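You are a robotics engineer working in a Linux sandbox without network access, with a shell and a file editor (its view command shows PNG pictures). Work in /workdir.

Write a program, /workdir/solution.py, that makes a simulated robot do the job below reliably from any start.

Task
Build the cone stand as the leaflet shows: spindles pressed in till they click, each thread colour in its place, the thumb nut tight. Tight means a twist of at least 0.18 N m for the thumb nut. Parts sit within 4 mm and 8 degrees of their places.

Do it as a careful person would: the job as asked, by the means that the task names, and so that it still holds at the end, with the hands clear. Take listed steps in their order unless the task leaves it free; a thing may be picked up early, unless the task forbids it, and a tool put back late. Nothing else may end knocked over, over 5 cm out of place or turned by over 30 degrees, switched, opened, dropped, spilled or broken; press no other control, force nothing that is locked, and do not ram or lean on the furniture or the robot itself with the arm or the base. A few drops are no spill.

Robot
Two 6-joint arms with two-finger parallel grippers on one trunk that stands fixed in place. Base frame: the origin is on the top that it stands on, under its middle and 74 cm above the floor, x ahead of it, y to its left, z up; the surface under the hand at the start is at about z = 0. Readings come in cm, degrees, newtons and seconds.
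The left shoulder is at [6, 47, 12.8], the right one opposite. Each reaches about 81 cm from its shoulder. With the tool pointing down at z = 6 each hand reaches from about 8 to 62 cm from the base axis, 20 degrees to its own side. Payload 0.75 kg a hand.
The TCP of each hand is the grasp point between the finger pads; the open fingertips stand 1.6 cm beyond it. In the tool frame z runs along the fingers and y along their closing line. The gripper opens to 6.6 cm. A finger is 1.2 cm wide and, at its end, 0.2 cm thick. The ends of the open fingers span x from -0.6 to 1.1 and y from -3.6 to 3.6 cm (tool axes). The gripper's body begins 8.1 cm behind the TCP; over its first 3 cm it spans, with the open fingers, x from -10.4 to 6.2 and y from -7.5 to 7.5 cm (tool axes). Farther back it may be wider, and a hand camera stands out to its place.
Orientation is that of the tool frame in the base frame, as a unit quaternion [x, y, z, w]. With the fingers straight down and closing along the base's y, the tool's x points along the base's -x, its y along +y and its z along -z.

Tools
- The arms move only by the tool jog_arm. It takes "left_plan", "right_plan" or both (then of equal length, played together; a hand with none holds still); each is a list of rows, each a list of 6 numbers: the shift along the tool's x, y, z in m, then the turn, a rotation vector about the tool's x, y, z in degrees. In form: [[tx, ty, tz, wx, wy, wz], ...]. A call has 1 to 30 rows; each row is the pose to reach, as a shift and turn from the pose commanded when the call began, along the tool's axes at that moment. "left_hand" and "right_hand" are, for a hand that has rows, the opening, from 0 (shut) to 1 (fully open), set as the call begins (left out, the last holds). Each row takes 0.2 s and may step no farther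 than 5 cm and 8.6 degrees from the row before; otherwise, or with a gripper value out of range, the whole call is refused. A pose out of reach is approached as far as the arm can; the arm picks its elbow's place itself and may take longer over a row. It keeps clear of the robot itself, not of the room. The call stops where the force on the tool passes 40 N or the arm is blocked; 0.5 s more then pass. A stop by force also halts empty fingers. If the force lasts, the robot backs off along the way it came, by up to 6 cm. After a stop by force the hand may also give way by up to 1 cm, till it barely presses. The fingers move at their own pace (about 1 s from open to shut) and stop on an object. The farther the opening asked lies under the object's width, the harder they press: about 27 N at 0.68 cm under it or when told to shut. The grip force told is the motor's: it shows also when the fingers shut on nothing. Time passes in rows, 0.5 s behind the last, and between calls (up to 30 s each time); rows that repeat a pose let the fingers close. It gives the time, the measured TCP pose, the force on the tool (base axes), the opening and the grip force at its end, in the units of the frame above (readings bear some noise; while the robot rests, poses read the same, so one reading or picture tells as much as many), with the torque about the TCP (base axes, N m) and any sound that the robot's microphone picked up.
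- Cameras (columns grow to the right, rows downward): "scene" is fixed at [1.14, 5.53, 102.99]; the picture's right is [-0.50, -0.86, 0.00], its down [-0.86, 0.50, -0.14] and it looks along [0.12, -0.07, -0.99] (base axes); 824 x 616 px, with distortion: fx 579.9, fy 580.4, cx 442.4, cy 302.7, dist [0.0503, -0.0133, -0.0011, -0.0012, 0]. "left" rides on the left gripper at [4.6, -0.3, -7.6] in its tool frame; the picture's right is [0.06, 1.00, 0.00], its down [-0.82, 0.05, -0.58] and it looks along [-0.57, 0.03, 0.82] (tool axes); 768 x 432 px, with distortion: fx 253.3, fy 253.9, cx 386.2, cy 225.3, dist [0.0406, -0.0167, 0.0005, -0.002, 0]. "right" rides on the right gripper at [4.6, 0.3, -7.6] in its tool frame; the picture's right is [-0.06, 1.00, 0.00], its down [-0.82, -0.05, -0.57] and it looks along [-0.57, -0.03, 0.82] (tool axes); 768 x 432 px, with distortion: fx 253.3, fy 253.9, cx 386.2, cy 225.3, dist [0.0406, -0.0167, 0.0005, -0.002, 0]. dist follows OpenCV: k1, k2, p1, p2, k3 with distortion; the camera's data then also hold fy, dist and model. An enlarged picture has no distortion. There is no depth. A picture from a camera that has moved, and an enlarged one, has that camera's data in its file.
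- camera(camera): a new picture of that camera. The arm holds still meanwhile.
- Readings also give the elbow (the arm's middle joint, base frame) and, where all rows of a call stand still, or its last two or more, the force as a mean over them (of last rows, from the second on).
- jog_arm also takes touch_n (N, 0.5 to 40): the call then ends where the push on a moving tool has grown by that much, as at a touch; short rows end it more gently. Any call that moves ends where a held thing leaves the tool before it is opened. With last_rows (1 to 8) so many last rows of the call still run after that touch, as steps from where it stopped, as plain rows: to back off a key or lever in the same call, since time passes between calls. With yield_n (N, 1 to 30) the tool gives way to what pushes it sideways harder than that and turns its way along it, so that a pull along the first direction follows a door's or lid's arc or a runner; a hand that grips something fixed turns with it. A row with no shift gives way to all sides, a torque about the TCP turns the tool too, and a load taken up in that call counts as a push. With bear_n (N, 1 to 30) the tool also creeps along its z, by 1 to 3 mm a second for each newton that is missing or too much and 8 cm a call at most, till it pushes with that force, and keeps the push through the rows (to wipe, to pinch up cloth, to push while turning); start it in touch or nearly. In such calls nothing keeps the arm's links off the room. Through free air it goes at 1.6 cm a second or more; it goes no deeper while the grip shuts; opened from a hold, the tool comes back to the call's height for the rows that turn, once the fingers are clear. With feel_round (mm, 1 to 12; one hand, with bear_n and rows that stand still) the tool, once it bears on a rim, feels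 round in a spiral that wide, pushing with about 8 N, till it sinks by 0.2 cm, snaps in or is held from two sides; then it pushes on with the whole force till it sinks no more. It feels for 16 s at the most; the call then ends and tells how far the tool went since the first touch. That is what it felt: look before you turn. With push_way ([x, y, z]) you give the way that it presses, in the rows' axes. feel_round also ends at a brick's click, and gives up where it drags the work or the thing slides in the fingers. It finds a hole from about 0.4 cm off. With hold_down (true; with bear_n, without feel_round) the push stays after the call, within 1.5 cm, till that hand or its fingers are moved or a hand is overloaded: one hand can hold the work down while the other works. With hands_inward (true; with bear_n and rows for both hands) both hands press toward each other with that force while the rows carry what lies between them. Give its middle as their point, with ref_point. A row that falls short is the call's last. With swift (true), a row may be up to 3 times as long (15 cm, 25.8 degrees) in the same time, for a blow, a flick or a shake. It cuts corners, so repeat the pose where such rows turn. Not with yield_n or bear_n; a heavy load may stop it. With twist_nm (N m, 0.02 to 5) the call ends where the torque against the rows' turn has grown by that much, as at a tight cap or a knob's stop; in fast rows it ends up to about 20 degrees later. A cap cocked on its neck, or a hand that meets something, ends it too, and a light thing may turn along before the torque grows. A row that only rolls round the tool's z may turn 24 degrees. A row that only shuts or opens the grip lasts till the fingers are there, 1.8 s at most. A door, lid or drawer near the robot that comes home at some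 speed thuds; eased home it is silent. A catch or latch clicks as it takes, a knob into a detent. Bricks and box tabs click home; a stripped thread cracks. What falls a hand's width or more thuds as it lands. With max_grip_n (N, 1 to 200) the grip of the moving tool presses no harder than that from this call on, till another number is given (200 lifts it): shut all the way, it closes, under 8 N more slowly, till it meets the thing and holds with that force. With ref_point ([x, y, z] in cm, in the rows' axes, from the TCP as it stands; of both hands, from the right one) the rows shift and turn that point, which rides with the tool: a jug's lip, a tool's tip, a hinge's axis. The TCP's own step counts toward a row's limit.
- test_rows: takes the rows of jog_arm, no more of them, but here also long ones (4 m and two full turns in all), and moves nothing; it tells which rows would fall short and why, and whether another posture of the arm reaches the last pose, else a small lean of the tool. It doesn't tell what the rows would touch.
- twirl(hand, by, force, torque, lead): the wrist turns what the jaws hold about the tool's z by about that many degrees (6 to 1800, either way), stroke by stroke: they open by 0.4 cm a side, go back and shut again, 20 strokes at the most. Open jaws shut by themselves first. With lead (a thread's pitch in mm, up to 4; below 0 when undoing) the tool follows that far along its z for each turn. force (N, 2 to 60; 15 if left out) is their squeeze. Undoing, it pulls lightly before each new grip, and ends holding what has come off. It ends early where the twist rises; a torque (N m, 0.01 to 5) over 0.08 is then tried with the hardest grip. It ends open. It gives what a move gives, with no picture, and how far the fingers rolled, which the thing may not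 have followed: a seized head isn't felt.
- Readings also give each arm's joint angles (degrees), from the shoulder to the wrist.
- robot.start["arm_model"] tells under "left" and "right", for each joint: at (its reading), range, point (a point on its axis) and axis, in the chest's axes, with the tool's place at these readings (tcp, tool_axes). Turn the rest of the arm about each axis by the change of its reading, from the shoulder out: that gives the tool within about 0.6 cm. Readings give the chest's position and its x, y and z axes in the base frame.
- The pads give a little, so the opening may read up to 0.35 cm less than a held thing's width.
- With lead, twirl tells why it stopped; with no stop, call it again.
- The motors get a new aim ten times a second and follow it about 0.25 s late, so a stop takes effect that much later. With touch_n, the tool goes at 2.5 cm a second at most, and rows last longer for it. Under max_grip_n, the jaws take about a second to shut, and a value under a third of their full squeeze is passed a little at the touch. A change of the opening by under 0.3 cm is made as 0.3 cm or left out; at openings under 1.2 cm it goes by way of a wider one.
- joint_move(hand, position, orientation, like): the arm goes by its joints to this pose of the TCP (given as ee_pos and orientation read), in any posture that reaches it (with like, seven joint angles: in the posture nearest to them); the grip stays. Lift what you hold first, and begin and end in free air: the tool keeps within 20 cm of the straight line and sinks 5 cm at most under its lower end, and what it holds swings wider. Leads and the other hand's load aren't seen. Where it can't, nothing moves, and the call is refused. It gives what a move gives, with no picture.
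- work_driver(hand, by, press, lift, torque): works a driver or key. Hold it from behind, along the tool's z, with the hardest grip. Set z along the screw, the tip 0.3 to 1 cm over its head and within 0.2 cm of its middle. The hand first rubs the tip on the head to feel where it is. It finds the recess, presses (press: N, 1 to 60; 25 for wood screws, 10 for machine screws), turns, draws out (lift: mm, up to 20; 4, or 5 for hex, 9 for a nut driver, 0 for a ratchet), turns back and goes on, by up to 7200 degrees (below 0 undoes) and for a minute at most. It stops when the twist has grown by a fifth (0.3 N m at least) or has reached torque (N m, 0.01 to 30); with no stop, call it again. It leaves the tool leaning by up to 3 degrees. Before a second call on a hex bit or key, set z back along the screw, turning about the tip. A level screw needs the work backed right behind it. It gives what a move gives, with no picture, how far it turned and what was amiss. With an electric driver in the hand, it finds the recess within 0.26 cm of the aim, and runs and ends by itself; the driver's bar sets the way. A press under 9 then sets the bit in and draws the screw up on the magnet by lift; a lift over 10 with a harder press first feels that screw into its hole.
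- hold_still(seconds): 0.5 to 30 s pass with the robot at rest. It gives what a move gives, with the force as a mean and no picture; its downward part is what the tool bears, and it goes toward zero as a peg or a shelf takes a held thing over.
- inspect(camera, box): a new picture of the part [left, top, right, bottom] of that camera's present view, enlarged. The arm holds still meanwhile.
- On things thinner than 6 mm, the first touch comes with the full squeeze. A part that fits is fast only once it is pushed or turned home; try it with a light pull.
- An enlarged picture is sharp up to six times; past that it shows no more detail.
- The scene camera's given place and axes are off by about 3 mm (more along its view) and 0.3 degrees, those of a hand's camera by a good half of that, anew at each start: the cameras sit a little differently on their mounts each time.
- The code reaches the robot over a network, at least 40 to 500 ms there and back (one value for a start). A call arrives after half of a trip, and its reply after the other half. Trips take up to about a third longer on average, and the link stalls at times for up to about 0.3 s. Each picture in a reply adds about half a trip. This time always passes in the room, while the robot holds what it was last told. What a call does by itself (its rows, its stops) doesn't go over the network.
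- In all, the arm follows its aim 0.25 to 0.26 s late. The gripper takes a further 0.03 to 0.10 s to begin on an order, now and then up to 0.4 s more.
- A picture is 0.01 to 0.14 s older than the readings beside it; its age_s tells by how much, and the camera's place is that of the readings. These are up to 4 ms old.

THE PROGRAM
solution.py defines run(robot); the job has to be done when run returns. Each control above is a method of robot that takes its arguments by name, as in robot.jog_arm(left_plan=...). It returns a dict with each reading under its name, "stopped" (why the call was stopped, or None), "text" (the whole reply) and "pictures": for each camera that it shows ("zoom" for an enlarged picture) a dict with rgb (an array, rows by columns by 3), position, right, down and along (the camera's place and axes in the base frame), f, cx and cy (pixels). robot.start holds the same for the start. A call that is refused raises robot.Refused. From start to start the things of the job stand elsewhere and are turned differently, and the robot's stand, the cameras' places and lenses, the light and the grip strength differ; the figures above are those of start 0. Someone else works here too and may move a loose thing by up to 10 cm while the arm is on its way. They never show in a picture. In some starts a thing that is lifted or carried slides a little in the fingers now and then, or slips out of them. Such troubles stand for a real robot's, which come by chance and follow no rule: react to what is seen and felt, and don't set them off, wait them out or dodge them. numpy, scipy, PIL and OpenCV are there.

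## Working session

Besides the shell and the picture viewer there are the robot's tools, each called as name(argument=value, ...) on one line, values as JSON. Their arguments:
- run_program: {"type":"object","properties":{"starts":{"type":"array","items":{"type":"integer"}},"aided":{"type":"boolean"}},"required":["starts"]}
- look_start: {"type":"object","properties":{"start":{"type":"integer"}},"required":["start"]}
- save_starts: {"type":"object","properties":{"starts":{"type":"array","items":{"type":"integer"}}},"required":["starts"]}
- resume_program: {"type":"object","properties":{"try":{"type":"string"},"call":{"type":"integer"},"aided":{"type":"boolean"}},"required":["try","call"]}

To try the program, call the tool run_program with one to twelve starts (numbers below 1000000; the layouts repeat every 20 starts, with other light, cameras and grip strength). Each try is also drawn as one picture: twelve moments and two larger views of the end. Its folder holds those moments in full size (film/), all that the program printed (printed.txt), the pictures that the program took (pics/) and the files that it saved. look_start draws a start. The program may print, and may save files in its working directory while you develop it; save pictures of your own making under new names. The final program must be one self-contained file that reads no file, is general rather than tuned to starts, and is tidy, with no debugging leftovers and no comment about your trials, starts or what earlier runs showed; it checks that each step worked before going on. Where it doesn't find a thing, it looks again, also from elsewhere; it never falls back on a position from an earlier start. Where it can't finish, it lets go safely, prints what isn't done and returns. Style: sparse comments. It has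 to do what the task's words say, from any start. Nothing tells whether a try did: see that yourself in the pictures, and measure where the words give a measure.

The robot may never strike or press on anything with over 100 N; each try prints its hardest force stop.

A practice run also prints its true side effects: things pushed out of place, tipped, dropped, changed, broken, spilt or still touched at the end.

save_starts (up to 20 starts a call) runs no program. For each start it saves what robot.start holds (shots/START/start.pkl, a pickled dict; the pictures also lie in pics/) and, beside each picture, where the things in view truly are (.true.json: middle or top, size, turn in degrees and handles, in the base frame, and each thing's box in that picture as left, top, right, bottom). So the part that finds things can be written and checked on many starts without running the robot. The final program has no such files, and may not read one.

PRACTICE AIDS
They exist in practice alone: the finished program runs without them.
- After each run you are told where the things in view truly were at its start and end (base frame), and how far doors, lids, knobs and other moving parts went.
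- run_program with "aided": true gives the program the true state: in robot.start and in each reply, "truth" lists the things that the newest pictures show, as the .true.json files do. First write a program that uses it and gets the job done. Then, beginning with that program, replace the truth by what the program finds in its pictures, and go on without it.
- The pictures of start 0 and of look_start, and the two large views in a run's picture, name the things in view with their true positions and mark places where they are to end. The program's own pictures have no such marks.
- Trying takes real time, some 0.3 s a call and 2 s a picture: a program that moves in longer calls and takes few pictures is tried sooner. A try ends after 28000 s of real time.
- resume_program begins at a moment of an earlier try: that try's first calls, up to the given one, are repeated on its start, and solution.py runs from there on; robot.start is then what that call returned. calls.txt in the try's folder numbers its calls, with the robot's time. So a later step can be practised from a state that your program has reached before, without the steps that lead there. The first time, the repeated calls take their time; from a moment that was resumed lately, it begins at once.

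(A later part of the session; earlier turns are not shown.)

```bash
cd /workdir && cat src/c_view.py src/f_cal.py
```

```text
# ---------------------------------------------------------------- pictures

class View:
    def __init__(self, picture):
        self.image = cv2.GaussianBlur(picture['rgb'].astype(np.float32), (0, 0), 0.7)
        self.size = np.array(self.image.shape[1::-1])
        axes = np.column_stack([picture['right'], picture['down'], picture['along']])
        self.T = pose(picture['position'], Rotation.from_matrix(axes).as_matrix())
        self.f = np.array([picture['f'], picture.get('fy', picture['f'])])
        self.centre = np.array([picture['cx'], picture['cy']])
        self.distortion = np.array(picture.get('dist', np.zeros(5)), float)
        self.hand = self.mount = None
        self.rgb = picture['rgb']  #dev

    @property
    def hand_screen(self):
        """The hand that carries the camera, if any."""
        return [(self.hand, self.T @ inv(self.mount), 0.25)] if self.hand else []

    def pixels(self, points):
        """Where points of the camera's frame show."""
        depth = np.maximum(points[..., 2], 1e-3)
        x, y = points[..., 0] / depth, points[..., 1] / depth
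        k1, k2, p1, p2 = self.distortion[:4]
        r2 = np.minimum(x * x + y * y, 3.6)
        gain = 1 + r2 * (k1 + k2 * r2)
        return np.stack([x * gain + 2 * p1 * x * y + p2 * (r2 + 2 * x * x),
                         y * gain + 2 * p2 * x * y + p1 * (r2 + 2 * y * y)], -1) * self.f + self.centre

    def project(self, points):
        return self.pixels(put(inv(self.T), points))

    def shows(self, uv):
        return ((uv > 2) & (uv < self.size - 3)).all(-1)

    def sample(self, uv, image=None):
        uv = uv.astype(np.float32)
        return cv2.remap(self.image if image is None else image, uv[..., 0], uv[..., 1], cv2.INTER_LINEAR,
                         borderMode=cv2.BORDER_REPLICATE)

    @lru_cache(8)
    def tone(self, name):
        """A map in which a part of that colour stands out from its surroundings by about 1."""
        r, g, b = np.moveaxis(np.log(self.image + 8), 2, 0)
        return {'red': lambda: np.clip(r - np.maximum(g, b), 0.2, 0.6) / 0.25,
                'yellow': lambda: np.clip(np.minimum(r, g) - b - np.maximum(r - g - 0.2, 0), 0.1, 1) / 0.25,
                'blue': lambda: np.maximum(b - np.maximum(r, g), -0.1) / 0.2,
                'teal': lambda: np.maximum(np.minimum(g, b) - r, -0.1) / 0.18,
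                'wood': lambda: (r - b) / 0.25,
                'grey': lambda: (b - r) / 0.25,
                'bluish': lambda: (b - r) / 0.06,
                'white': lambda: np.minimum(np.minimum(r, g), b) / 0.2,
                'black': lambda: -np.maximum(np.maximum(r, g), b) / 0.7,
                'steel': lambda: g / 0.2}[name]()

    def trace(self, M, edges):
        """Pixels and outward normals of the edges of a body at M in the camera's frame."""
        points = put(M, edges[:, :3])
        uv = self.pixels(points)
        along, out = (self.pixels(points + 0.01 * edges[:, i:i + 3] @ M[:3, :3].T) - uv for i in (3, 6))
        normal = unit(along)[:, ::-1] * (1, -1)
        return uv, normal * np.where((out * normal).sum(1) < 0, -1, 1)[:, None]

    def seek(self, uv, normal, signs, reach):
        """How far along each normal the likeliest edge lies, and how strong it is."""
        steps = np.arange(-reach - 1.5, reach + 1.51, 0.5)
        spots = uv[:, None] + normal[:, None] * steps[:, None]
        across = normal[:, None, ::-1] * (1, -1)
        colours = sum(self.sample(spots + k * across) for k in (-2, -1, 0, 1, 2)) / 5
        change = colours[:, :-4] - colours[:, 4:]
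        strength = norm(change, axis=2) / np.sqrt(colours[:, 2:-2].mean(2) + 20) / 1.6
        strength *= (change.sum(2) * signs[:, None] >= 0) & self.shows(spots[:, 2:-2])
        a, b, c = strength[:, :-2], strength[:, 1:-1], strength[:, 2:]
        peaks = b * ((b >= a) & (b > c))
        steps = steps[3:-3]
        best = ((np.minimum(peaks, 3) ** 0.7 + 0.01 * peaks) * np.exp(-0.5 * (steps / reach) ** 2)).argmax(1)
        at = np.arange(len(uv)), best
        return steps[best] + 0.25 * (a - c)[at] / np.minimum((a - 2 * b + c)[at], -1e-6), peaks[at]


def in_sight(view, points, screens):
    """Which points show in the view past the screens, each a solid with its pose."""
    seen = view.shows(view.project(points))
    for solid, T, grown in screens + view.hand_screen:
        if seen.any():
            seen[seen] = ~solid.hides(put(inv(T), points[seen]), put(inv(T), view.T[:3, 3]), grown)
    return seen


def edges_in(view, kind, T, screens):
    edges = kind.edges(put(inv(T), view.T[:3, 3]))
    return edges[in_sight(view, put(T, edges[:, :3]), screens)]


def align(links, spreads, reaches, start=0):
    """Finds the small pose changes, within their spreads, that lay model edges on the edges in the pictures.

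    A link is a view, edge samples and a function from the changes to the body's pose in that camera's frame.
    Gives the changes and, for each link, which of its samples were matched.
    """
    size = 6 * len(spreads)
    firmness = 1 / np.r_[np.ravel(spreads), np.full(len(links), 0.4)] ** 2
    state = np.r_[np.zeros(size) + np.ravel(start), np.zeros(len(links))]
    owner = np.concatenate([np.full(len(edges), k) for k, (_, edges, _) in enumerate(links)])

    def changes(x):
        return [nudge(d) for d in x[:size].reshape(-1, 6)]

    for reach in reaches:
        now, tried = changes(state), [changes(state + step) for step in 0.01 * np.eye(size, len(state))]
        rows = []
        for k, (view, edges, place) in enumerate(links):
            if len(edges):
                uv, normal = view.trace(place(now), edges)
                span = max(1.5, round(reach * view.f[0] / np.median(put(place(now), edges[:, :3])[:, 2])))
                slopes = np.zeros((len(edges), len(state)))
                for i, other in enumerate(tried):
                    slopes[:, i] = ((view.pixels(put(place(other), edges[:, :3])) - uv) * normal).sum(1) / 0.01
                slopes[:, size + k] = edges[:, 9]
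                offset, strength = view.seek(uv + normal * edges[:, 9:] * state[size + k], normal, edges[:, 9], span)
                rows.append(np.c_[slopes, offset, strength, np.full(len(edges), span)])
        if not rows:
            return changes(state), [np.zeros(0, bool)] * len(links)
        rows = np.vstack(rows)
        slopes, (offset, strength, span) = rows[:, :-3], rows[:, -3:].T
        step = np.zeros(len(state))
        for share in (1, 0.5, 0.3, 0.2):
            scale = np.maximum(share * span, 0.7)
            weight = np.clip((strength - 0.25) / 0.8, 0, 1) / (1 + ((offset - slopes @ step) / scale) ** 2) ** 2
            step = np.linalg.solve(slopes.T @ (slopes * weight[:, None]) + np.diag(firmness),
                                   slopes.T @ (weight * offset) - firmness * state)
        state += step
    matched = (abs(offset - slopes @ step) < np.maximum(0.6 * span, 1)) & (strength > 0.45)
    DEV.overlay(links, changes(state), matched, owner)  #dev
    return changes(state), [matched[owner == k] for k in range(len(links))]


def share_of(matched):
    return sum(map(np.sum, matched)) / max(sum(map(len, matched)), 14)


def rim_pairs(view, kind, T, width):
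    """Pairs of points just inside and just outside the outline of a part at T."""
    eye = put(inv(T), view.T[:3, 3])
    edges = kind.edges(eye)
    rays = unit(edges[:, :3] - eye)
    out = width * unit(np.cross(rays, edges[:, 3:6]))
    first, second = (kind.solid.hides(edges[:, :3] + side * out + 30 * rays, eye) for side in (-1, 1))
    out, points = (out * np.where(first, 1, -1)[:, None])[first != second], edges[first != second, :3]
    every = slice(None, None, len(points) // 45 + 1)
    return put(T, (points - out)[every]), put(T, (points + out)[every])


def outline_scores(view, kind, T, shifts, width, screens=None):
    """How well the outline of a part at T shows by its colour, for each shift."""
    tone = view.tone('bluish' if kind is PAD and T[2, 3] > PLATE else kind.tone)
    pairs = rim_pairs(view, kind, T, width)
    if len(pairs[0]) < 6:
        return np.zeros(len(shifts))
    inner, outer = (view.project(points + shifts[:, None]) for points in pairs)
    contrast = view.sample(inner, tone) - view.sample(outer, tone)
    contrast = np.tanh(1.3 * np.maximum(abs(contrast) if kind.tone == 'steel' else contrast, -0.3))
    clear = view.shows(inner) & view.shows(outer) & (not screens or in_sight(view, pairs[0], screens))
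    return np.where(clear, contrast, 0.3).mean(1)


def scan(view, kind, poses, radius, step=0.35):
    """Places within a radius of the poses where the outline of a part shows by its colour: (score, pose), best first."""
    found = []
    for T in poses:
        cells = max(1, int(min(radius, 0.06 * norm(T[:3, 3] - view.T[:3, 3])) / step))
        grid = step * box(range(-cells, cells + 1), range(-cells, cells + 1), (0,))
        pitch = (2 * cells + 1) * step
        tiles = range(-round(radius / pitch - 0.01), round(radius / pitch - 0.01) + 1)
        peaks = []
        for shift in pitch * box(tiles, tiles, (0,)):
            tile = pose(shift) @ T
            if view.shows(view.project(put(tile, kind.solid.corners))).any():
                score = outline_scores(view, kind, tile, grid, max(step, 0.3))
                top = cv2.dilate(score.reshape(2 * cells + 1, -1), np.ones((5, 5))).ravel()
                peaks += [(score[k], shift + grid[k]) for k in np.flatnonzero((score >= top) & (score > 0.42))]
        kept = []
        for score, shift in sorted(peaks, key=lambda pair: -pair[0])[:150]:
            if all(norm(shift - other) > 2 for other in kept):
                kept.append(shift)
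                found.append((score, pose(shift) @ T))
    return sorted(found, key=lambda pair: -pair[0])


# ---------------------------------------------------------------- calibration

def fit_fingers(arm, view):
    """Places the camera on the hand by where the fingers show."""
    changes, (matched,) = align([(view, finger_edges(arm.gap), lambda D: inv(arm.told_mount) @ D[0])],
                                [(0.2, 0.2, 0.25, 0.1, 0.1, 0.1)], (0.5, 0.35, 0.2, 0.1, 0.08))
    if matched.mean() > 0.6:
        arm.mount = pose(-changes[0][:3, 3]) @ arm.told_mount
    DEV.note('fingers', arm.name, changes[0][:3, 3], matched.mean())  #dev


def sighting(arm, target, heading, tilt, distance, off_axis=16):
    """The tool pose from which the camera sees the target just over the fingertips."""
    R = lean(heading, tilt)
    return pose(target - put(R, arm.mount[:3, 3] + distance * spin(-off_axis, 1)[:3, 2]), R)


def find_camera(room, arm, view, base, slack):
    """The camera's true pose from a picture of the base, when it may be turned by up to slack degrees."""
    tone = cv2.GaussianBlur(view.tone('white'), (0, 0), 1.5)
    rim = BASE.fixed[(BASE.fixed[:, 9] == 1)]
    inner, outer = (put(inv(view.T) @ base.T, rim[:, :3] + side * 0.4 * rim[:, 6:9]) for side in (-1, 1))
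    sweep = np.arange(-slack, slack + 0.1, 0.7)
    turns = turn(box(sweep, sweep, np.linspace(-slack, slack, 7) * 0.7))
    fingers = np.zeros(tone.shape, np.float32)
    for finger in np.split(hand_solid(round(arm.gap, 1)).corners[:2 * len(FINGER)], 2):
        corners = put(inv(arm.mount), finger[finger[:, 2] > -6])
        cv2.fillConvexPoly(fingers, cv2.convexHull(view.pixels(corners).astype(np.int32)), 1)
    inner, outer = (view.pixels(np.einsum('kij,nj->kni', turns, points)) for points in (inner, outer))
    clear = view.shows(outer) & (view.sample(inner, fingers) + view.sample(outer, fingers) == 0)
    scores = np.where(clear, np.tanh(view.sample(inner, tone) - view.sample(outer, tone)), 0.4).mean(1)
    start, best = view.T, (view.T, np.zeros(1, bool))
    for _ in range(4):
        R = turns[scores.argmax()]
        scores[norm(turns - R, axis=(1, 2)) < 0.08] = -1
        view.T = start @ pose(R=R.T)
        for spread, reaches in ((1.5, (1.0, 0.7, 0.5, 0.3)), (0.7, (0.3, 0.2, 0.15))):
            M = inv(view.T) @ base.T
            edges = edges_in(view, BASE, base.T, room.screens([base, arm]))
            changes, (matched,) = align([(view, edges, lambda D: inv(D[0]) @ M)], [spread * np.repeat((1, 3), 3)], reaches)
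            view.T = view.T @ changes[0]
        if share_of([matched]) > share_of([best[1]]):
            best = view.T, matched
        if share_of([best[1]]) > 0.7:
            break
    view.T = best[0]
    return best


def calibrate(room, arm):
    """Learns the joints' offsets from pictures of the base, and gives these."""
    base = room.base
    target = put(base.T, (0, 0, PLATE))
    outward = heading_of(target - arm.shoulder)
    seen, views = [], []

    def misfit(x):
        errors = [x[:6] / 2.5, x[6:] / (0.9, 0.9, 0.3)]
        for u, T, distance in seen:
            error = inv(T) @ pose(x[6:]) @ arm.forward(u + x[:6]) @ arm.mount
            errors += [error[:3, 3] / 0.3, angles(error) / 0.5, (put(error, (0, 0, distance)) - (0, 0, distance)) / 0.15]
        return np.concatenate(errors)

    for swing, tilt, distance, off_axis in ((0, 15, 30, 22), (55, 10, 25, 18), (0, 42, 27, 16), (-50, 25, 27, 18),
                                            (15, 8, 38, 40), (25, 25, 30, 18), (-25, 15, 32, 25)):
        T = sighting(arm, target, outward + swing * arm.side, tilt, distance, off_axis)
        u = arm.joints_for(T)
        if len(seen) == 5 or not arm.reaches(u) or room.clearance(arm, u, WIDEST, room.cloud(arm)) < 2.5:
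            continue
        room.travel(arm, T, WIDEST)
        view = arm.look()
        if not seen:
            fit_fingers(arm, view)
            view.T, view.mount = arm.tool @ arm.mount, arm.mount
        T, matched = find_camera(room, arm, view, base, 8 if len(seen) < 1 else 4)
        DEV.note('cal', arm.name, swing, tilt, matched.mean(), matched.sum(), (T - arm.tool @ arm.mount)[:3, 3], angles(T @ inv(arm.tool @ arm.mount)))  #dev
        if matched.sum() > 45 and matched.mean() > 0.6:
            seen.append((arm.u, T, distance))
            views.append(view)
            x = least_squares(misfit, np.zeros(9), loss='soft_l1').x
            arm.offsets, arm.shift = x[:6], x[6:]
    DEV.note('offsets', arm.name, arm.offsets, arm.shift)  #dev
    DEV.keep('cal', (arm.name, seen, arm.mount))  #dev
    if len(seen) < 3:
        raise Trouble('the %s camera does not find the base' % arm.name)
    return views
```

```bash
cd /workdir && cat src/g_find.py src/h_pick.py
```

```text
# ---------------------------------------------------------------- finding things

def resting(kind, place, yaw, fallen=False, floor=MAT):
    """The pose of a part with its middle over the place, standing or on its side."""
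    R = spin(yaw)
    if fallen:
        z0, r0, z1, r1, _ = kind.flanks[0]
        R = R @ spin(90 + np.degrees(np.arctan2(r0 - r1, z1 - z0)), 0)
    T = R @ pose(-kind.solid.middle)
    return pose((*place[:2], floor - put(T, kind.solid.corners)[:, 2].min())) @ T


def footings(room, view, kind, T, floor):
    """The poses that look like T in the view and in which the part would rest. The floor is for parts that stay put."""
    middle, upright = put(T, kind.solid.middle), T[2, 2] > 0.8
    if upright or not kind.round:
        axis = T[:3, abs(T[2, :3]).argmax()]
        T = about(middle, tipped(axis * np.sign(axis[2]), UP)) @ T

    def lowered(T, height):
        ray = middle - view.T[:3, 3]
        return pose(ray * (height - put(T, kind.solid.corners)[:, 2].min()) / ray[2]) @ T

    if kind in (BASE, LEAFLET, BLOCK) or kind is SPINDLE and upright:
        return [lowered(T, floor)]
    if kind is MAST:
        return [lowered(T, height) for height in (MAT, RESTS.high[2])]
    found = [lowered(T, height) for height in (MAT, 0, MAT + PLATE)
             if height in room.floors(put(lowered(T, height), kind.solid.middle))]
    place, radius = put(lowered(T, MAT / 2), kind.solid.middle), kind.solid.high[0]
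    beyond = room.mat.beyond(place)
    for side in np.flatnonzero((beyond > -0.6) & (beyond.max() < radius + 2)) if upright and kind.round else ():
        outward = room.mat.T[:3, side] * np.sign(room.mat.T[:3, side] @ (place - room.mat.middle))
        run = radius + np.clip(beyond[side] - 0.2 * kind.solid.middle[2], 0, radius)
        found.append(lowered(about(middle, tipped(UP, UP + outward * MAT / run)) @ T, 0))
    return found


def refine(view, kind, T, screens, rise=0.3, tilt=0.5, reaches=(0.6, 0.4, 0.25, 0.15)):
    """Fits a part's edges, starting from T. Gives the share of them that match and its pose."""
    middle = put(T, kind.solid.middle)
    changes, matched = align([(view, edges_in(view, kind, T, screens), lambda D: inv(view.T) @ about(middle, D[0]) @ T)],
                             [(0.6, 0.6, rise, tilt, tilt, 0.01 if kind.round and T[2, 2] > 0.9 else 5)], reaches)
    return share_of(matched), about(middle, changes[0]) @ T


def visible(view, kind, T, screens):
    return in_sight(view, put(T, kind.fixed[::3, :3]), screens).mean()


def spot(room, view, kind, poses, radius, but=()):
    """The likeliest part of that kind round the poses that is not known yet: its merit and its pose."""
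    screens, floor = room.screens(but), put(poses[0], kind.solid.corners)[:, 2].min()
    step = 0.6 if norm(kind.solid.high - kind.solid.low) > 16 and kind is not MAST else 0.35

    def doubt(T):
        middle = put(T, kind.solid.middle)
        missed = sum(other is kind and norm(place - middle) < 2.5 for other, place in room.misses)
        return np.clip(0.012 * (room.mat.beyond(middle).max() - 5) if room.mat else 0, 0, 0.15) + 0.08 * missed

    def appraised(T):
        share, T = refine(view, kind, T, screens, *((0.05, 0.1) if kind is SPINDLE else (0.25, 2.5 if kind.round else 0.1)))
        return (share + outline_scores(view, kind, T, np.zeros((1, 3)), step, screens)[0]) / 2 - doubt(T), T

    found = []
    scanned = sorted(scan(view, kind, poses, radius, step)[:400], key=lambda pair: 2 * doubt(pair[1]) - pair[0])
    for T in poses * (radius < 5) + [T for _, T in scanned]:
        if len(found) == 6:
            break
        if not room.taken(put(T, kind.solid.middle), but) and visible(view, kind, T, screens) > 0.4:
            options = [appraised(F) for F in footings(room, view, kind, T, floor) if not room.taken(put(F, kind.solid.middle), but)]
            found += [likeliest(options)] if options else []
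    DEV.cands = np.array([f[0] for f in sorted(found, key=lambda pair: -pair[0])])  #dev
    for merit, T in sorted(found, key=lambda pair: -pair[0])[:2]:
        if 0.45 < merit < 0.8:
            found += [appraised(pose(shift) @ T) for shift in lathe((0, 2 * step), sides=4)]
    return likeliest(found)


def likeliest(found):
    return max(found, key=lambda pair: pair[0], default=(0, None))


PARTS = [('base', BASE, 1), ('leaflet', LEAFLET, 1), ('spindle block', BLOCK, 1), ('red cone', CONES[0], 1),
         ('yellow cone', CONES[1], 1), ('blue cone', CONES[2], 1), ('guide bar', BAR, 1), ('foam pad', PAD, 3),
         ('cone holder', HOLDER, 3), ('mast', MAST, 1), ('thumb nut', NUT, 1)]


def stances(kind, place, any_way=False, floor=MAT):
    """The ways in which a part may rest at the place: as laid out, or in any way."""
    if kind is LEAFLET:
        return [resting(kind, place, 0, floor=0)]
    if not any_way:
        yaws = (0,) if kind.round or kind is BLOCK else (0, 180)
        return [resting(kind, place, yaw, kind is MAST, RESTS.high[2] if kind is MAST else floor) for yaw in yaws]
    if kind.round:
        fallen = range(0, 180 if kind is SPINDLE else 360, 12) if kind.flanks else ()
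        return [resting(kind, place, 0, floor=floor)] + [resting(kind, place, yaw, True, floor) for yaw in fallen]
    return [resting(kind, place, yaw, kind is MAST, floor) for yaw in range(0, 360, 5)]


def survey(room, views, least, any_way=False, parts=PARTS):
    """Adds the parts that are still unknown and show in the views. Gives the names of those that stay unknown."""
    missing = []
    for name, kind, count in parts:
        for _ in range(count - len(room.all(kind))):
            place, radius = ((50, 0), 18) if kind is LEAFLET else ((26, 0), 44)
            merit, T = likeliest([spot(room, view, kind, stances(kind, place, any_way), radius) for view in views])
            if merit < least:
                missing.append(name)
                break
            DEV.note('found', name, merit, put(T, kind.solid.middle), heading_of(T[:3, 0]), DEV.cands[:3])  #dev
            room.things.append(Thing(name, kind, T))
            if kind is BLOCK:
                block = room.things[-1]
                room.things += [Thing('spindle', SPINDLE, block.T @ pose((0, y, 0.5)), block) for y in (-4.8, 0, 4.8)]
    return missing


def overview(room, arm, first=()):
    """Pictures of the first places and of the arm's side of the table by its own camera."""
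    for target in [*first, *(np.array([x, y * arm.side, 0]) for x, y in ((32, 24), (12, 22), (38, 5)))]:
        poses = [sighting(arm, target, heading, tilt, 32) for heading in range(0, 360, 20) for tilt in (0, 15, 30, 45)]
        cloud = room.cloud(arm)
        for T in sorted(poses, key=lambda T: arm.strain(T) + T[2, 2] * 4)[:12]:
            if arm.strain(T) < 9 and room.clearance(arm, arm.joints_for(T), WIDEST, cloud) > 2:
                with suppress(Trouble):
                    room.travel(arm, T, WIDEST)
                yield arm.look()
                break


def refresh(room, view):
    """Follows the loose things that have been moved, as far as the view shows them."""
    held = [arm.held for arm in room.arms]
    for thing in room.things:
        kind, screens = thing.kind, room.screens([thing])
        if thing.carrier or thing in held or kind is LEAFLET or visible(view, kind, thing.T, screens) < 0.5:
            continue
        if refine(view, kind, thing.T, screens, reaches=(0.6, 0.4, 0.25))[0] > 0.5:
            continue
        poses = [about(thing.middle, spin(angle)) @ thing.T for angle in range(-30, 31, 6)]
        if kind.round and thing.T[2, 2] > 0.9:
            poses = stances(kind, thing.middle)
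        merit, T = spot(room, view, kind, poses, 12, [thing] + room.riders(thing))
        DEV.note('refresh', thing.name, merit, T is not None and (T - thing.T)[:3, 3])  #dev
        if merit > 0.75 and norm(put(T, kind.solid.middle) - thing.middle) > 1.5:
            room.move(thing, T)


def looks_round(room, place):
    """Pictures of the table: by the scene camera with the arms out of the way, then by the free hands' cameras."""
    for arm in room.arms:
        room.park(arm)
    yield room.scene()
    for arm in sorted(room.arms, key=lambda arm: norm(arm.shoulder - place)):
        if not arm.held:
            yield from overview(room, arm, [place])
            room.park(arm)


def look_again(room, thing):
    """Finds a thing that has been moved or has fallen: the pose on which the views agree best."""
    kind, own = thing.kind, [thing] + room.riders(thing)
    searches = [([thing.T], 2), (stances(kind, room.mat.middle), 46), (stances(kind, thing.middle, True), 14)]
    if kind.round:
        searches += [(stances(kind, room.base.middle, True, MAT + PLATE), 12)]
    views, guesses = [], []
    for view in looks_round(room, thing.middle):
        refresh(room, view)
        screens = room.screens(own)
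        for T, merits in guesses:
            if visible(view, kind, T, screens) > 0.6:
                merits.append(spot(room, view, kind, [T], 1.5, own)[0])
        for poses, radius in searches + [(stances(kind, room.mat.middle, True), 44)] * (not views):
            merit, T = spot(room, view, kind, poses, radius, own)
            DEV.note('again', thing.name, radius, len(poses), DEV.cands, merit, merit and put(T, kind.solid.middle), merit and T[:3, 2])  #dev
            if merit > 0.55:
                guesses.append((T, [merit] + [spot(room, other, kind, [T], 1.5, own)[0] for other, hiding in views
                                              if visible(other, kind, T, hiding) > 0.6]))
            if merit > 0.85:
                break
        views.append((view, screens))
        rating, T = likeliest([((sum(merits) + max(merits) + 0.4) / (len(merits) + 2), T) for T, merits in guesses])
        DEV.note('rating', rating, rating and put(T, kind.solid.middle))  #dev
        if rating > 0.7:
            break
    if rating > 0.55 and (kind is not BASE or norm((T - thing.T)[:2]) > 1.5):
        room.move(thing, T)


# ---------------------------------------------------------------- grasping

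PINCH = np.array([0.45, 0, 0.9])
HOVER = 5.5


class Grip:
    """A way to hold a part: the tool's pose in the part's frame."""

    def __init__(self, kind, point, width, heading, tilt, cost):
        self.T = pose(point) @ lean(heading, tilt) @ pose(-PINCH)
        self.T = raised(self.T, max(0, (0.5 if kind is NUT else 0.25) - put(self.T, FINGER)[:, 2].min()))
        self.centred = norm(point[:2]) < 1
        self.width, self.cost = width, cost + (abs(tilt) / 30) ** 1.5 + (tilt < 0)
        self.openings = {min(width + 1.3, WIDEST): 1.5, min(width + 2.2, WIDEST): 0}
        self.fits = hand_solid(round(max(self.openings), 1)).distance(self.T, kind.solid.cloud, HAND_MARGINS) > 0.15


@lru_cache(None)
def grips(kind):
    tilts = (0, 10, 20, 28, 35, 42, 50, 57, 64, 70, -10, -20, -30, -40, -50, -60) + (78, 86, -70, -80) * (kind is MAST)
    if kind is BAR:
        spots = [((0, 0, 0.6), 2.6, 0, 0), ((-3.5, 0, 0.6), 1.3, 0, 0)]
        spots += [((-6.4, y, 0.6), 1.8, 90, abs(y) / 4) for y in (-2.8, 2.8, -6.8, 6.8)]
        found = [Grip(kind, point, width, heading + back, tilt, cost)
                 for point, width, heading, cost in spots for back in (0, 180) for tilt in tilts]
    else:
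        heights, width = {SPINDLE: ((4.0, 5.5, 7.0), 1.0), PAD: ((0.5,), 5.6), HOLDER: ((3.2,), 2.9), MAST: ((13.5, 12, 15, 17), 1.4),
                          NUT: ((1.0,), 2.6)}.get(kind, ((6.6,), 4.4))
        found = [Grip(kind, (0, 0, height), width, 0, tilt, k) for k, height in enumerate(heights) for tilt in tilts]
    return [grip for grip in found if grip.fits]


def floor_under(thing):
    return min(thing.corners[:, 2].min(), MAT)


def pick_poses(thing, grip):
    """The poses of the tool for a grip, each with the pose from which it comes."""
    floor = floor_under(thing)
    for S in thing.kind.spins:
        T = thing.T @ S @ grip.T
        if T[2, 2] < -0.3 and abs(T[2, 1]) < 0.3:
            T = raised(T, np.clip(floor + 0.2 - put(T, FINGER)[:, 2].min(), 0, 0.6))
            yield T, T @ pose((0, 0, -HOVER)), raised(T, 3.5)


class Seat:
    """Where a part goes: its pose on a carrier, and how far it slides on from the mouth."""

    def __init__(self, carrier, place, entry, drops=(0.0,)):
        self.carrier, self.place, self.entry, self.drops = carrier, place, entry, drops

    @property
    def T(self):
        return self.carrier.T @ self.place

    def above(self, T, height):
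        return pose(height * self.carrier.T[:3, 2]) @ T

    def height_of(self, thing):
        return (thing.T[:3, 3] - self.T[:3, 3]) @ self.carrier.T[:3, 2]


def place_poses(kind, seat, grasp, drop=0.0):
    """The seated poses of the tool, each with the poses that it passes."""
    for S in kind.spins:
        T = seat.T @ S @ grasp
        yield seat.above(T, drop), seat.above(T, seat.entry + 2), seat.above(T, drop) @ pose((0, 0, -4))


def easiest(room, arm, options, opening, cloud, floor, limit=np.inf):
    """The option, a list of poses, with least strain and most room: (cost, its first pose)."""
    best = limit, None
    for strain, poses in options:
        if strain >= best[0]:
            break
        clear = 9
        for T in poses:
            clear = min(clear, room.clearance(arm, arm.joints_for(T), opening, cloud, floor=floor))
            if clear < 0.3:
                break
        if clear >= 0.3 and strain + 3 * max(0, 0.8 - clear) < best[0]:
            best = strain + 3 * max(0, 0.8 - clear), poses[0]
    return best


def by_strain(arm, options):
    options = [(max(arm.strain(T) for T in poses), poses) for poses in options]
    return sorted((option for option in options if option[0] < np.inf), key=lambda option: option[0])


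def placing(room, arm, kind, seat, grasp, opening, cloud, limit=np.inf):
    """The best way to seat a part: (cost, the tool's seated pose, the height over it at which to let go)."""
    best = limit, None, 0
    for drop in seat.drops:
        options = by_strain(arm, place_poses(kind, seat, grasp, drop))
        cost, T = easiest(room, arm, options, opening, cloud, MAT - 0.2, best[0] - drop)
        if T is not None:
            best = cost + drop, seat.above(T, -drop), drop
    return best


def plan(room, things, seat, limit):
    """The best way under the limit to take one of the things to the seat: its cost and (thing, arm, grip, opening, pose)."""
    kind, clouds = things[0].kind, {thing: room.cloud(but=[thing]) for thing in things}
    choices = []
    for arm, grip in product(room.arms, [grip for grip in grips(kind) if grip.cost < limit and (grip.centred or not seat.entry)]):
        places = by_strain(arm, place_poses(kind, seat, grip.T))
        for thing in things if places else ():
            picks = by_strain(arm, pick_poses(thing, grip))
            for opening, extra in grip.openings.items() if picks else ():
                choices.append((grip.cost + extra + picks[0][0] + places[0][0], thing, arm, grip, opening, picks))
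    best = None
    for bound, thing, arm, grip, opening, picks in sorted(choices, key=lambda choice: choice[0]):
        if bound >= limit:
            break
        cost = grip.cost + grip.openings[opening]
        more, T = easiest(room, arm, picks, opening, clouds[thing], floor_under(thing), limit - cost)
        if T is not None:
            cost += more
            more, at, _ = placing(room, arm, kind, seat, grip.T, min(grip.width + 1, WIDEST), clouds[thing], limit - cost)
            if at is not None:
                limit, best = cost + more, (thing, arm, grip, opening, T)
    return limit, best


def free_places(room, thing):
    """Seats on the mat with room for the thing, the roomiest and nearest first."""
    kind, cloud = thing.kind, put(inv(room.mat.T), room.cloud(but=[thing]))
    cloud = cloud[cloud[:, 2] < 3]
    fallen = kind in (SPINDLE, MAST)
    places = []
    for yaw in range(0, 360, 30) if fallen or not kind.round else [0]:
        stance = resting(kind, (0, 0), yaw, fallen)
        half = abs(put(stance, kind.solid.corners)[:, :2]).max(0)
        for place in box(range(-12, 13, 3), range(-30, 31, 3), (0,)):
            T = pose(place) @ stance
            if (abs(place[:2]) + np.minimum(half, 4) < BOARD.solid.high[:2] - 0.5).all():
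                spare = kind.solid.distance(T, cloud)
                if spare > 1.5 and not room.taken(put(room.mat.T, place + 1.5 * UP), [thing]):
                    places.append((norm((put(room.mat.T, place) - thing.middle)[:2]) - 10 * spare, T))
    return [Seat(room.mat, T, 0) for _, T in sorted(places, key=lambda pair: pair[0])]


@contextmanager
def supposing(poses):
    present = {thing: thing.T for thing in poses}
    for thing in poses:
        thing.T = poses[thing]
    yield
    for thing in poses:
        thing.T = present[thing]


def stopover(room, thing, seat, later=()):
    """A place to which the thing can be taken now, and from which to its seat when things stand as they will later."""
    places = free_places(room, thing)
    best = 30, None
    for batch in (places[k::len(places) // 30 + 1] for k in range(len(places) // 30 + 1)):
        onward = []
        for place in batch:
            with supposing({**dict(later), thing: place.T}):
                onward.append(plan(room, [thing], seat, 12)[0])
        for k in np.argsort(np.floor(onward), kind='stable')[:sum(np.array(onward) < 12)][:12]:
            cost, way = plan(room, [thing], batch[k], best[0] - onward[k] - 1)
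            if way:
                best = cost + onward[k], batch[k]
        if best[1]:
            DEV.cost = best[0]  #dev
            return best[1]


def sight(room, view, thing, radius):
    """The pose within the radius in which the thing matches the view best, and the share of its edges that do."""
    kind, screens, reaches = thing.kind, room.screens([thing]), (0.4, 0.25, 0.12, 0.08)
    found = []
    for guess in [thing.T] + [thing.T @ kind.flip] * (kind is MAST):
        merit, seen = spot(room, view, kind, [guess], radius, [thing])
        if merit > 0.4:
            for T in footings(room, view, kind, seen, thing.corners[:, 2].min()):
                aslant = 0.8 < T[2, 2] < 0.999
                found.append(refine(view, kind, T, screens, 0.05 if kind in (SPINDLE, MAST) else 0.2, 3 if aslant else 0.1, reaches))
            share, T = refine(view, kind, seen, screens, 0.4, 8, reaches)
            found += [(share - 0.15, T)] * (kind is not SPINDLE)
            DEV.cands = np.array([merit] + [f[0] for f in found])  #dev
    return likeliest(found)


def locate(room, arm, thing):
    """Finds the thing again with the hand's camera; whether it did."""
    near = (thing.corners[:, None] + box((-2.5, 2.5), (-2.5, 2.5), (0,))).reshape(-1, 3)
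    for radius, points in ((4 if thing.kind is MAST else 2.5, near), (13, None)):
        view = arm.look(points)
        share, T = sight(room, view, thing, radius)
        if share: DEV.note('locate', thing.name, DEV.cands, 'moved', (T - thing.T)[:3, 3], 'z', T[2, 3], 'tilt', angle_of(T[:3, 2], UP)); refine(view, thing.kind, T, room.screens([thing]), 0.01, 0.01, (0.08,)); DEV.shot(thing.name)  #dev
        if share > 0.5:
            thing.T = T
            return True
    room.misses.append((thing.kind, thing.middle))
    thing.carrier = None
    return False


def pick(room, things, seat):
    """Takes one of the things with a grip that suits the seat. Gives the arm, or None if there is no such grip."""
    for attempt in range(4):
        cost, choice = plan(room, things, seat, 20)
        if not choice:
            return None
        thing, arm, grip, opening, T = choice
        DEV.note('plan', thing.name, arm.name, cost, opening, 'tilt', angle_of(grip.T[:3, 2], -UP), 'at', put(grip.T, PINCH), arm.joints_for(T))  #dev
        room.travel(arm, T @ pose((0, 0, -HOVER)), opening)
        before, middle = thing.T, thing.middle
        if not locate(room, arm, thing):
            raise Lost(thing)
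        T = thing.T @ inv(before) @ T
        if norm(thing.middle - middle) < 1.3 and norm(angles(thing.T @ inv(before))) < 5 + 4 * attempt and arm.strain(T) < np.inf:
            break
    else:
        raise Trouble('the %s does not keep still' % thing.name)
    arm.slide(T @ pose((0, 0, -2.2)))
    arm.trim(T @ pose((0, 0, -2.2)), PINCH, 0.2, 1)
    arm.slide(T, 0.7)
    arm.trim(T, PINCH, 0.1, 3)
    arm.jaws(0, max_grip_n=6 if thing.kind is PAD else 200)
    DEV.note('grip', thing.name, arm.gap, grip.width, put(inv(T), put(arm.tool, PINCH)) - PINCH, arm.reply[arm.name + '_grasp_force'])  #dev
    if not grip.width - 0.7 < arm.gap < grip.width + 0.5:
        arm.jaws(opening)
        arm.slide(T @ pose((0, 0, -HOVER)))
        raise Trouble('the fingers missed the %s' % thing.name)
    miss = put(inv(T), put(arm.tool, PINCH)) - PINCH
    arm.held, arm.grasp, arm.width = thing, inv(thing.T) @ T @ pose(miss * (1, 0, 1)), arm.gap
    thing.carrier = None
    arm.slide(raised(arm.tool, 3.5), 1.0)
    return arm
```

```bash
cd /workdir && cat src/i_fit.py
```

```text
# ---------------------------------------------------------------- fitting parts

STANDOFF = 2.2
PLAY = {BASE: (0.05, 0.05, 0.005, 0.01, 0.01, 0.2), SPINDLE: (0.01, 0.01, 0.01, 0.7, 0.7, 0.01),
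        MAST: (0.01, 0.01, 0.01, 0.4, 0.4, 0.5), BAR: (0.03, 0.03, 0.08, 1.2, 1.2, 1), NUT: (0.02, 0.02, 0.2, 0.5, 0.5, 0.01)}
OTHER_PLAY = 0.1, 0.1, 0.2, 0.8, 0.8, 0.01
IN_HAND = 0.12, 0.03, 0.12, 0.4, 1.3, 0.4
HAND_ERROR = 0.15, 0.15, 0.13, 0.27, 0.27, 0.27


def watch(room, watcher, point, known):
    """Brings a free hand's camera to where it sees the point, if possible across the known heading; whether it did."""
    cloud, screens = room.cloud(watcher), room.screens([watcher])
    targets = point + box((-0.8, 0.8), (-0.8, 0.8), (-0.9, 0.3, 1.6))
    poses = [sighting(watcher, point, heading, tilt, distance, off_axis) for heading in range(0, 360, 15)
             for tilt, off_axis in ((10, 32), (25, 28), (40, 22), (55, 16), (66, 16)) for distance in (21, 27, 34)]
    options = []
    for T in poses + [watcher.tool]:
        ray = put(T, watcher.mount[:3, 3]) - point
        if angle_of(-ray, put(pose(R=T), spin(-24, 1)[:3, 2])) < 17:
            alike = max(0, abs((heading_of(ray) - known) % 180 - 90) - 25) / 10
            stays = np.allclose(T, watcher.tool)
            options.append((watcher.strain(T) + norm(ray) / 12 + abs(angle_of(ray, UP) - 58) / 25 + alike - 1.5 * stays, T))
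    best = 14, None
    for cost, T in sorted(options, key=lambda option: option[0]):
        if cost >= best[0]:
            break
        eye = put(T, watcher.mount[:3, 3])
        hidden = np.any([solid.hides(put(inv(at), targets), put(inv(at), eye), grown) for solid, at, grown in screens], 0)
        cost += 8 * hidden.mean()
        if cost < best[0] and room.clearance(watcher, watcher.joints_for(T), WIDEST, cloud) > 2.2:
            best = cost, T
    DEV.note('watch', best[0], best[1] is not None and np.array([heading_of(put(best[1], watcher.mount[:3, 3]) - point), angle_of(put(best[1], watcher.mount[:3, 3]) - point, UP)]).round())  #dev
    if best[1] is not None and not np.allclose(best[1], watcher.tool):
        room.travel(watcher, best[1], WIDEST)
    return best[1] is not None


def rough_shift(links, shifts, index):
    """The shift at which most edges match for one of the changes of the links, given the shifts of the others."""
    D = [pose(shift) for shift in shifts]
    links = [(view, edges, lambda own, place=place: place(D[:index] + own + D[index + 1:])) for view, edges, place in links]
    best = 0.35, np.zeros(3)
    for shift in sorted(0.55 * box(*[(0, -1, 1)] * 3), key=norm)[:19]:
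        (change,), matched = align(links, [(0.25, 0.25, 0.25, 0.05, 0.05, 0.05)], (0.45, 0.3, 0.2), np.r_[shift, 0, 0, 0])
        if share_of(matched) > best[0] + 0.05:
            best = share_of(matched), change[:3, 3]
        if best[0] > 0.68:
            break
    return best[1]


def gauge(room, arm, views, marks, scales):
    """Fits the marks, the held part and the poses of the cameras to the views, of which the first is the arm's.

    Gives the share of the edges that matched for each of these things.
    """
    held = [arm.held] * bool(arm.held)
    things = marks + held
    spreads = [PLAY.get(mark.kind, OTHER_PLAY) for mark in marks] + [IN_HAND] * len(held) + [HAND_ERROR] * len(views)
    for scale in scales:
        tools = {view: view.T @ inv(view.mount) for view in views}

        def tool(D, view):
            return tools[view] @ D[len(things) + views.index(view)]

        def placed(D, thing):
            if thing is arm.held:
                return tool(D, views[0]) @ about(PINCH, D[len(marks)]) @ inv(arm.grasp)
            T = thing.T
            while thing in marks:
                T, thing = about(thing.T[:3, 3], D[marks.index(thing)]) @ T, thing.carrier
            return T

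        def link(thing, view):
            other = views[-1] if view is views[0] else views[0]
            edges = edges_in(view, thing.kind, thing.T, room.screens([thing] + room.arms) + other.hand_screen)
            return view, edges, lambda D: inv(tool(D, view) @ view.mount) @ placed(D, thing)

        links = {(thing, view): link(thing, view) for thing in things for view in views}
        start = np.zeros((len(spreads), 6))
        for k in range(len(views))[::-1] if scale == 1 else ():
            seen = [links[mark, views[k]] for mark in marks]
            if held and k == 0 < len(views) - 1 and sum(len(edges) for _, edges, _ in seen) < 25:
                seen = [links[arm.held, view] for view in views[1:]]
            start[len(things) + k, :3] = rough_shift(seen, start[:, :3], len(things) + k)
        D, matched = align(list(links.values()), scale * np.array(spreads), scale * np.array([0.55, 0.4, 0.3, 0.22]), start)
        if scale < 1: DEV.shot('gauge ' + things[-1].name)  #dev
        DEV.note('  gauge', *[x for t, d in zip([t.name[-4:] for t in things] + ['cam'] * 3, D) for x in (t, np.r_[d[:3, 3], angles(d)])], ' '.join('%d/%d' % (m.sum(), len(m)) for m in matched), 'rough', start[len(things):, :3].ravel() if scale == 1 else '')  #dev
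        shares = {thing: share_of(matched[i * len(views):(i + 1) * len(views)]) for i, thing in enumerate(things)}
        poses = {thing: placed(D, thing) for thing in things if shares[thing] > 0.35}
        for thing, T in poses.items():
            room.move(thing, T)
            if thing is arm.held:
                arm.grasp = inv(T) @ tool(D, views[0])
        for k, view in enumerate(views):
            if share_of(matched[k::len(views)]) > 0.4:
                view.T = tool(D, view) @ view.mount
        arm.trust(views[0])
    if len(views) > 1:
        room.other(arm).trust(views[-1])
    return shares


def find_in_hand(room, arm, views):
    """Looks for the held part wherever it may have slid or swung between the fingers."""
    part, screens, pinch = arm.held, room.screens([arm.held]), arm.tool @ pose(PINCH)
    slips = box((0, -0.8, 0.8, -1.6, 1.6), (0, -6, 6, -13, 13, -24, 24, -40, 40, -60, 60), (0, 0.8, 1.6, 2.4, -0.8))
    best = 0.5, part.T
    for x, swing, z in sorted(slips, key=lambda slip: norm(slip * (1, 0.06, 0.6)))[:130]:
        M = spin(swing, 1) @ pose((x, 0, z)) @ inv(pinch) @ part.T
        links = [(view, edges_in(view, part.kind, pinch @ M, screens), lambda D, view=view: inv(view.T) @ pinch @ D[0] @ M)
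                 for view in views]
        D, matched = align(links, [(0.25, 0.03, 0.25, 0.4, 3, 0.4)], (0.6, 0.35, 0.2, 0.1))
        if share_of(matched) > best[0] + 0.03:
            best = share_of(matched), pinch @ D[0] @ M
        if best[0] > 0.75:
            break
    DEV.note('  in hand', best[0], (inv(pinch) @ best[1] @ inv(part.T) @ pinch)[:3, 3], angles(inv(pinch) @ best[1] @ inv(part.T) @ pinch))  #dev
    arm.grasp = inv(best[1]) @ arm.tool
    arm.follow()


def measure(room, arm, seat, sides=1):
    """Measures a seat and the parts at it with the hand's camera, and with the other hand's from so many sides."""
    base, watcher, mouth = room.base, room.other(arm), put(seat.T, seat.entry * UP)
    near = mouth + box((-6, 6), (-6, 6), (-3, 6))
    views, known = [], heading_of(arm.tool[:3, 1]) + 90
    for _ in range(sides):
        if watch(room, watcher, mouth, known):
            views.append(watcher.look(np.vstack([near, base.corners]) if mouth[2] < 15 else near))
            known = heading_of(views[-1].T[:3, 3] - mouth)
    views.insert(0, arm.look())
    marks = [base] + [thing for thing in room.riders(base) if norm((thing.T[:3, 3] - mouth)[:2]) < 2.5]
    shares = gauge(room, arm, views, marks, (1, 0.4))
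    if max(shares[mark] for mark in marks) < 0.4:
        if sides == 2:
            raise Lost(base)
        return measure(room, arm, seat, 2)
    if arm.held and shares[arm.held] < 0.6:
        find_in_hand(room, arm, views)
        shares = gauge(room, arm, views, marks, (0.4,))
    return shares


def line_up(room, arm, seat, sides):
    """Brings the held part over its seat, and measures both."""
    part = arm.held
    for _ in range(4):
        _, T, drop = placing(room, arm, part.kind, seat, arm.grasp, min(arm.width + 1, WIDEST), room.cloud(but=[part]))
        if T is None:
            raise Unfit('the %s cannot be fitted as it is held' % part.name)
        turned = inv(seat.T) @ T @ inv(arm.grasp)
        room.travel(arm, seat.above(T, seat.entry + STANDOFF))
        shares = measure(room, arm, seat, sides)
        off = inv(seat.above(seat.T @ turned @ arm.grasp, seat.entry + STANDOFF)) @ arm.tool
        DEV.note('lined', part.name, np.array(list(shares.values())), off[:3, 3], angles(off), 'release', drop)  #dev
        if shares[part] < 0.45 or shares[seat.carrier] < 0.35 and sides == 1:
            sides = 2
        elif norm(off[:3, 3]) < 1.6 and norm(angles(off)) < 5:
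            return Insertion(room, arm, seat, turned, drop)
    raise Unfit('the %s does not show over its place' % part.name)


class Insertion:
    """A held part on its way into its seat. Heights count from the mouth that it is to pass."""

    def __init__(self, room, arm, seat, turned, drop=0.0):
        self.room, self.arm, self.part, self.seat = room, arm, arm.held, seat
        self.turned, self.drop = turned, drop
        self.mouth, self.aside = seat.entry, np.eye(4)

    def goal(self, height):
        return self.seat.above(self.seat.T @ self.aside @ self.turned @ self.arm.grasp, self.mouth + height)

    @property
    def foot(self):
        return inv(self.arm.grasp)[:3, 3]

    @property
    def height(self):
        return self.seat.height_of(self.part) - self.mouth

    def sink(self, depth, step=0.25):
        """Lets the part down in steps till it is that deep or stalls."""
        stalls = 0
        while self.height > -depth and stalls < (2 if self.height < 0.2 else 4):
            before = self.height
            self.arm.creep(self.goal(max(before - step, -depth - 0.25)), self.foot)
            stalls = stalls + 1 if self.height > before - max(0.1, 0.25 * min(step, before + depth)) else 0
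        DEV.note('  sunk', self.height, put(inv(self.seat.T), self.part.T[:3, 3])[:2], 'Fz', self.arm.force[2])  #dev

    def tap(self, depth, asides):
        """Taps the foot on the mouth at each of the asides till it sinks in that deep; whether it did."""
        for self.aside in asides:
            self.sink(depth + 0.2)
            if self.height < -depth:
                self.aside = np.eye(4)
                return True
            touch = self.height
            for _ in range(2):
                if self.height < touch + 0.2:
                    self.arm.play([self.arm.steered(self.goal(max(touch, 0) + 0.45), self.foot)] * 2)
        return False

    def is_in(self, depth):
        """Whether the cameras see the part in the mouth, and not just pushed aside in the fingers."""
        share = measure(self.room, self.arm, self.seat)[self.part]
        off = inv(self.seat.T) @ self.part.T
        DEV.note('  is in', share, self.height, off[:2, 3], angle_of(off[:3, 2], UP))  #dev
        return self.height < 0.3 - depth and norm(off[:2, 3]) < 0.6 and angle_of(off[:3, 2], UP) < 12

    def press(self, forces, depth):
        """Presses down ever harder till it clicks or is that deep."""
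        for newtons in forces:
            self.arm.bear(self.goal(self.height), self.foot, newtons)
            DEV.note('  press', newtons, self.height, put(inv(self.seat.T), self.part.T[:3, 3])[:2], 'Fz', self.arm.force[2])  #dev
            if self.arm.clicked or self.arm.reply['stopped'] or self.height < -depth:
                break


def enter(room, arm, seat, mouths):
    """Leads the held part through the mouths, each a height over the seat and the depth that shows it has passed."""
    count = 0
    for attempt in range(7):
        insertion = line_up(room, arm, seat, 2 if attempt or seat.carrier.kind is MAST else 1)
        arm.slide(insertion.goal(0.8), 0.6)
        for insertion.mouth, depth in mouths:
            taps = 3 if insertion.mouth == seat.entry else 8
            asides = [pose(put(spin(137 * k), ((0.06 + 0.02 * attempt) * (k > count), 0, 0))) for k in range(count, count + taps)]
            count += taps
            if not (insertion.tap(depth, asides) and insertion.is_in(depth)):
                break
        else:
            return insertion
        arm.slide(raised(arm.tool, seat.entry + STANDOFF - max(seat.height_of(arm.held), 0)), 0.8)
    raise Unfit('the %s does not go in' % arm.held.name)


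def let_go(arm, back=4):
    arm.held = None
    arm.relax()
    arm.jaws(min(arm.width + 1.1, WIDEST))
    arm.slide(arm.tool @ pose((0, 0, -back)), 1.0)


def withdraw(room, arm):
    """Draws the hand straight out of whatever it is at: up with a part in it, else backward."""
    arm.relax()
    cloud = room.cloud(but=[arm.held])
    for distance in range(12):
        T = raised(arm.tool, distance) if arm.held else arm.tool @ pose((0, 0, -distance))
        if room.clearance(arm, arm.joints_for(T), arm.gap, cloud, arm.load) > 1:
            if distance and arm.strain(T) < np.inf:
                arm.slide(T, 1.0)
            break


def confirm(room, arm, part, seat):
    """Checks that a part that has left the hand sits in its place."""
    for sides in (1, 2):
        part.T, part.carrier = seat.T, seat.carrier
        share = measure(room, arm, seat, sides).get(part, 0)
        DEV.note('SEATED?', part.name, share, (inv(seat.T) @ part.T)[:3, 3], angles(inv(seat.T) @ part.T)); dev_near(part)  #dev
        if share > 0.5 and abs(seat.height_of(part)) < 0.35:
            return
    part.carrier = None
    raise Lost(part)


def set_down(room, arm, places):
    """Puts the held part on the first of the places that the arm can take it to."""
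    part, cloud = arm.held, room.cloud(but=[arm.held])
    for place in places:
        _, T, _ = placing(room, arm, part.kind, place, arm.grasp, min(arm.width + 1.1, WIDEST), cloud, 12)
        if T is not None:
            break
    else:
        raise Trouble('there is no place for the %s' % part.name)
    room.travel(arm, raised(T, 3))
    insertion = Insertion(room, arm, place, inv(place.T) @ T @ inv(arm.grasp))
    insertion.sink(-0.6, 0.8)
    insertion.sink(0.4)
    let_go(arm)
    part.T = place.T @ insertion.turned
```

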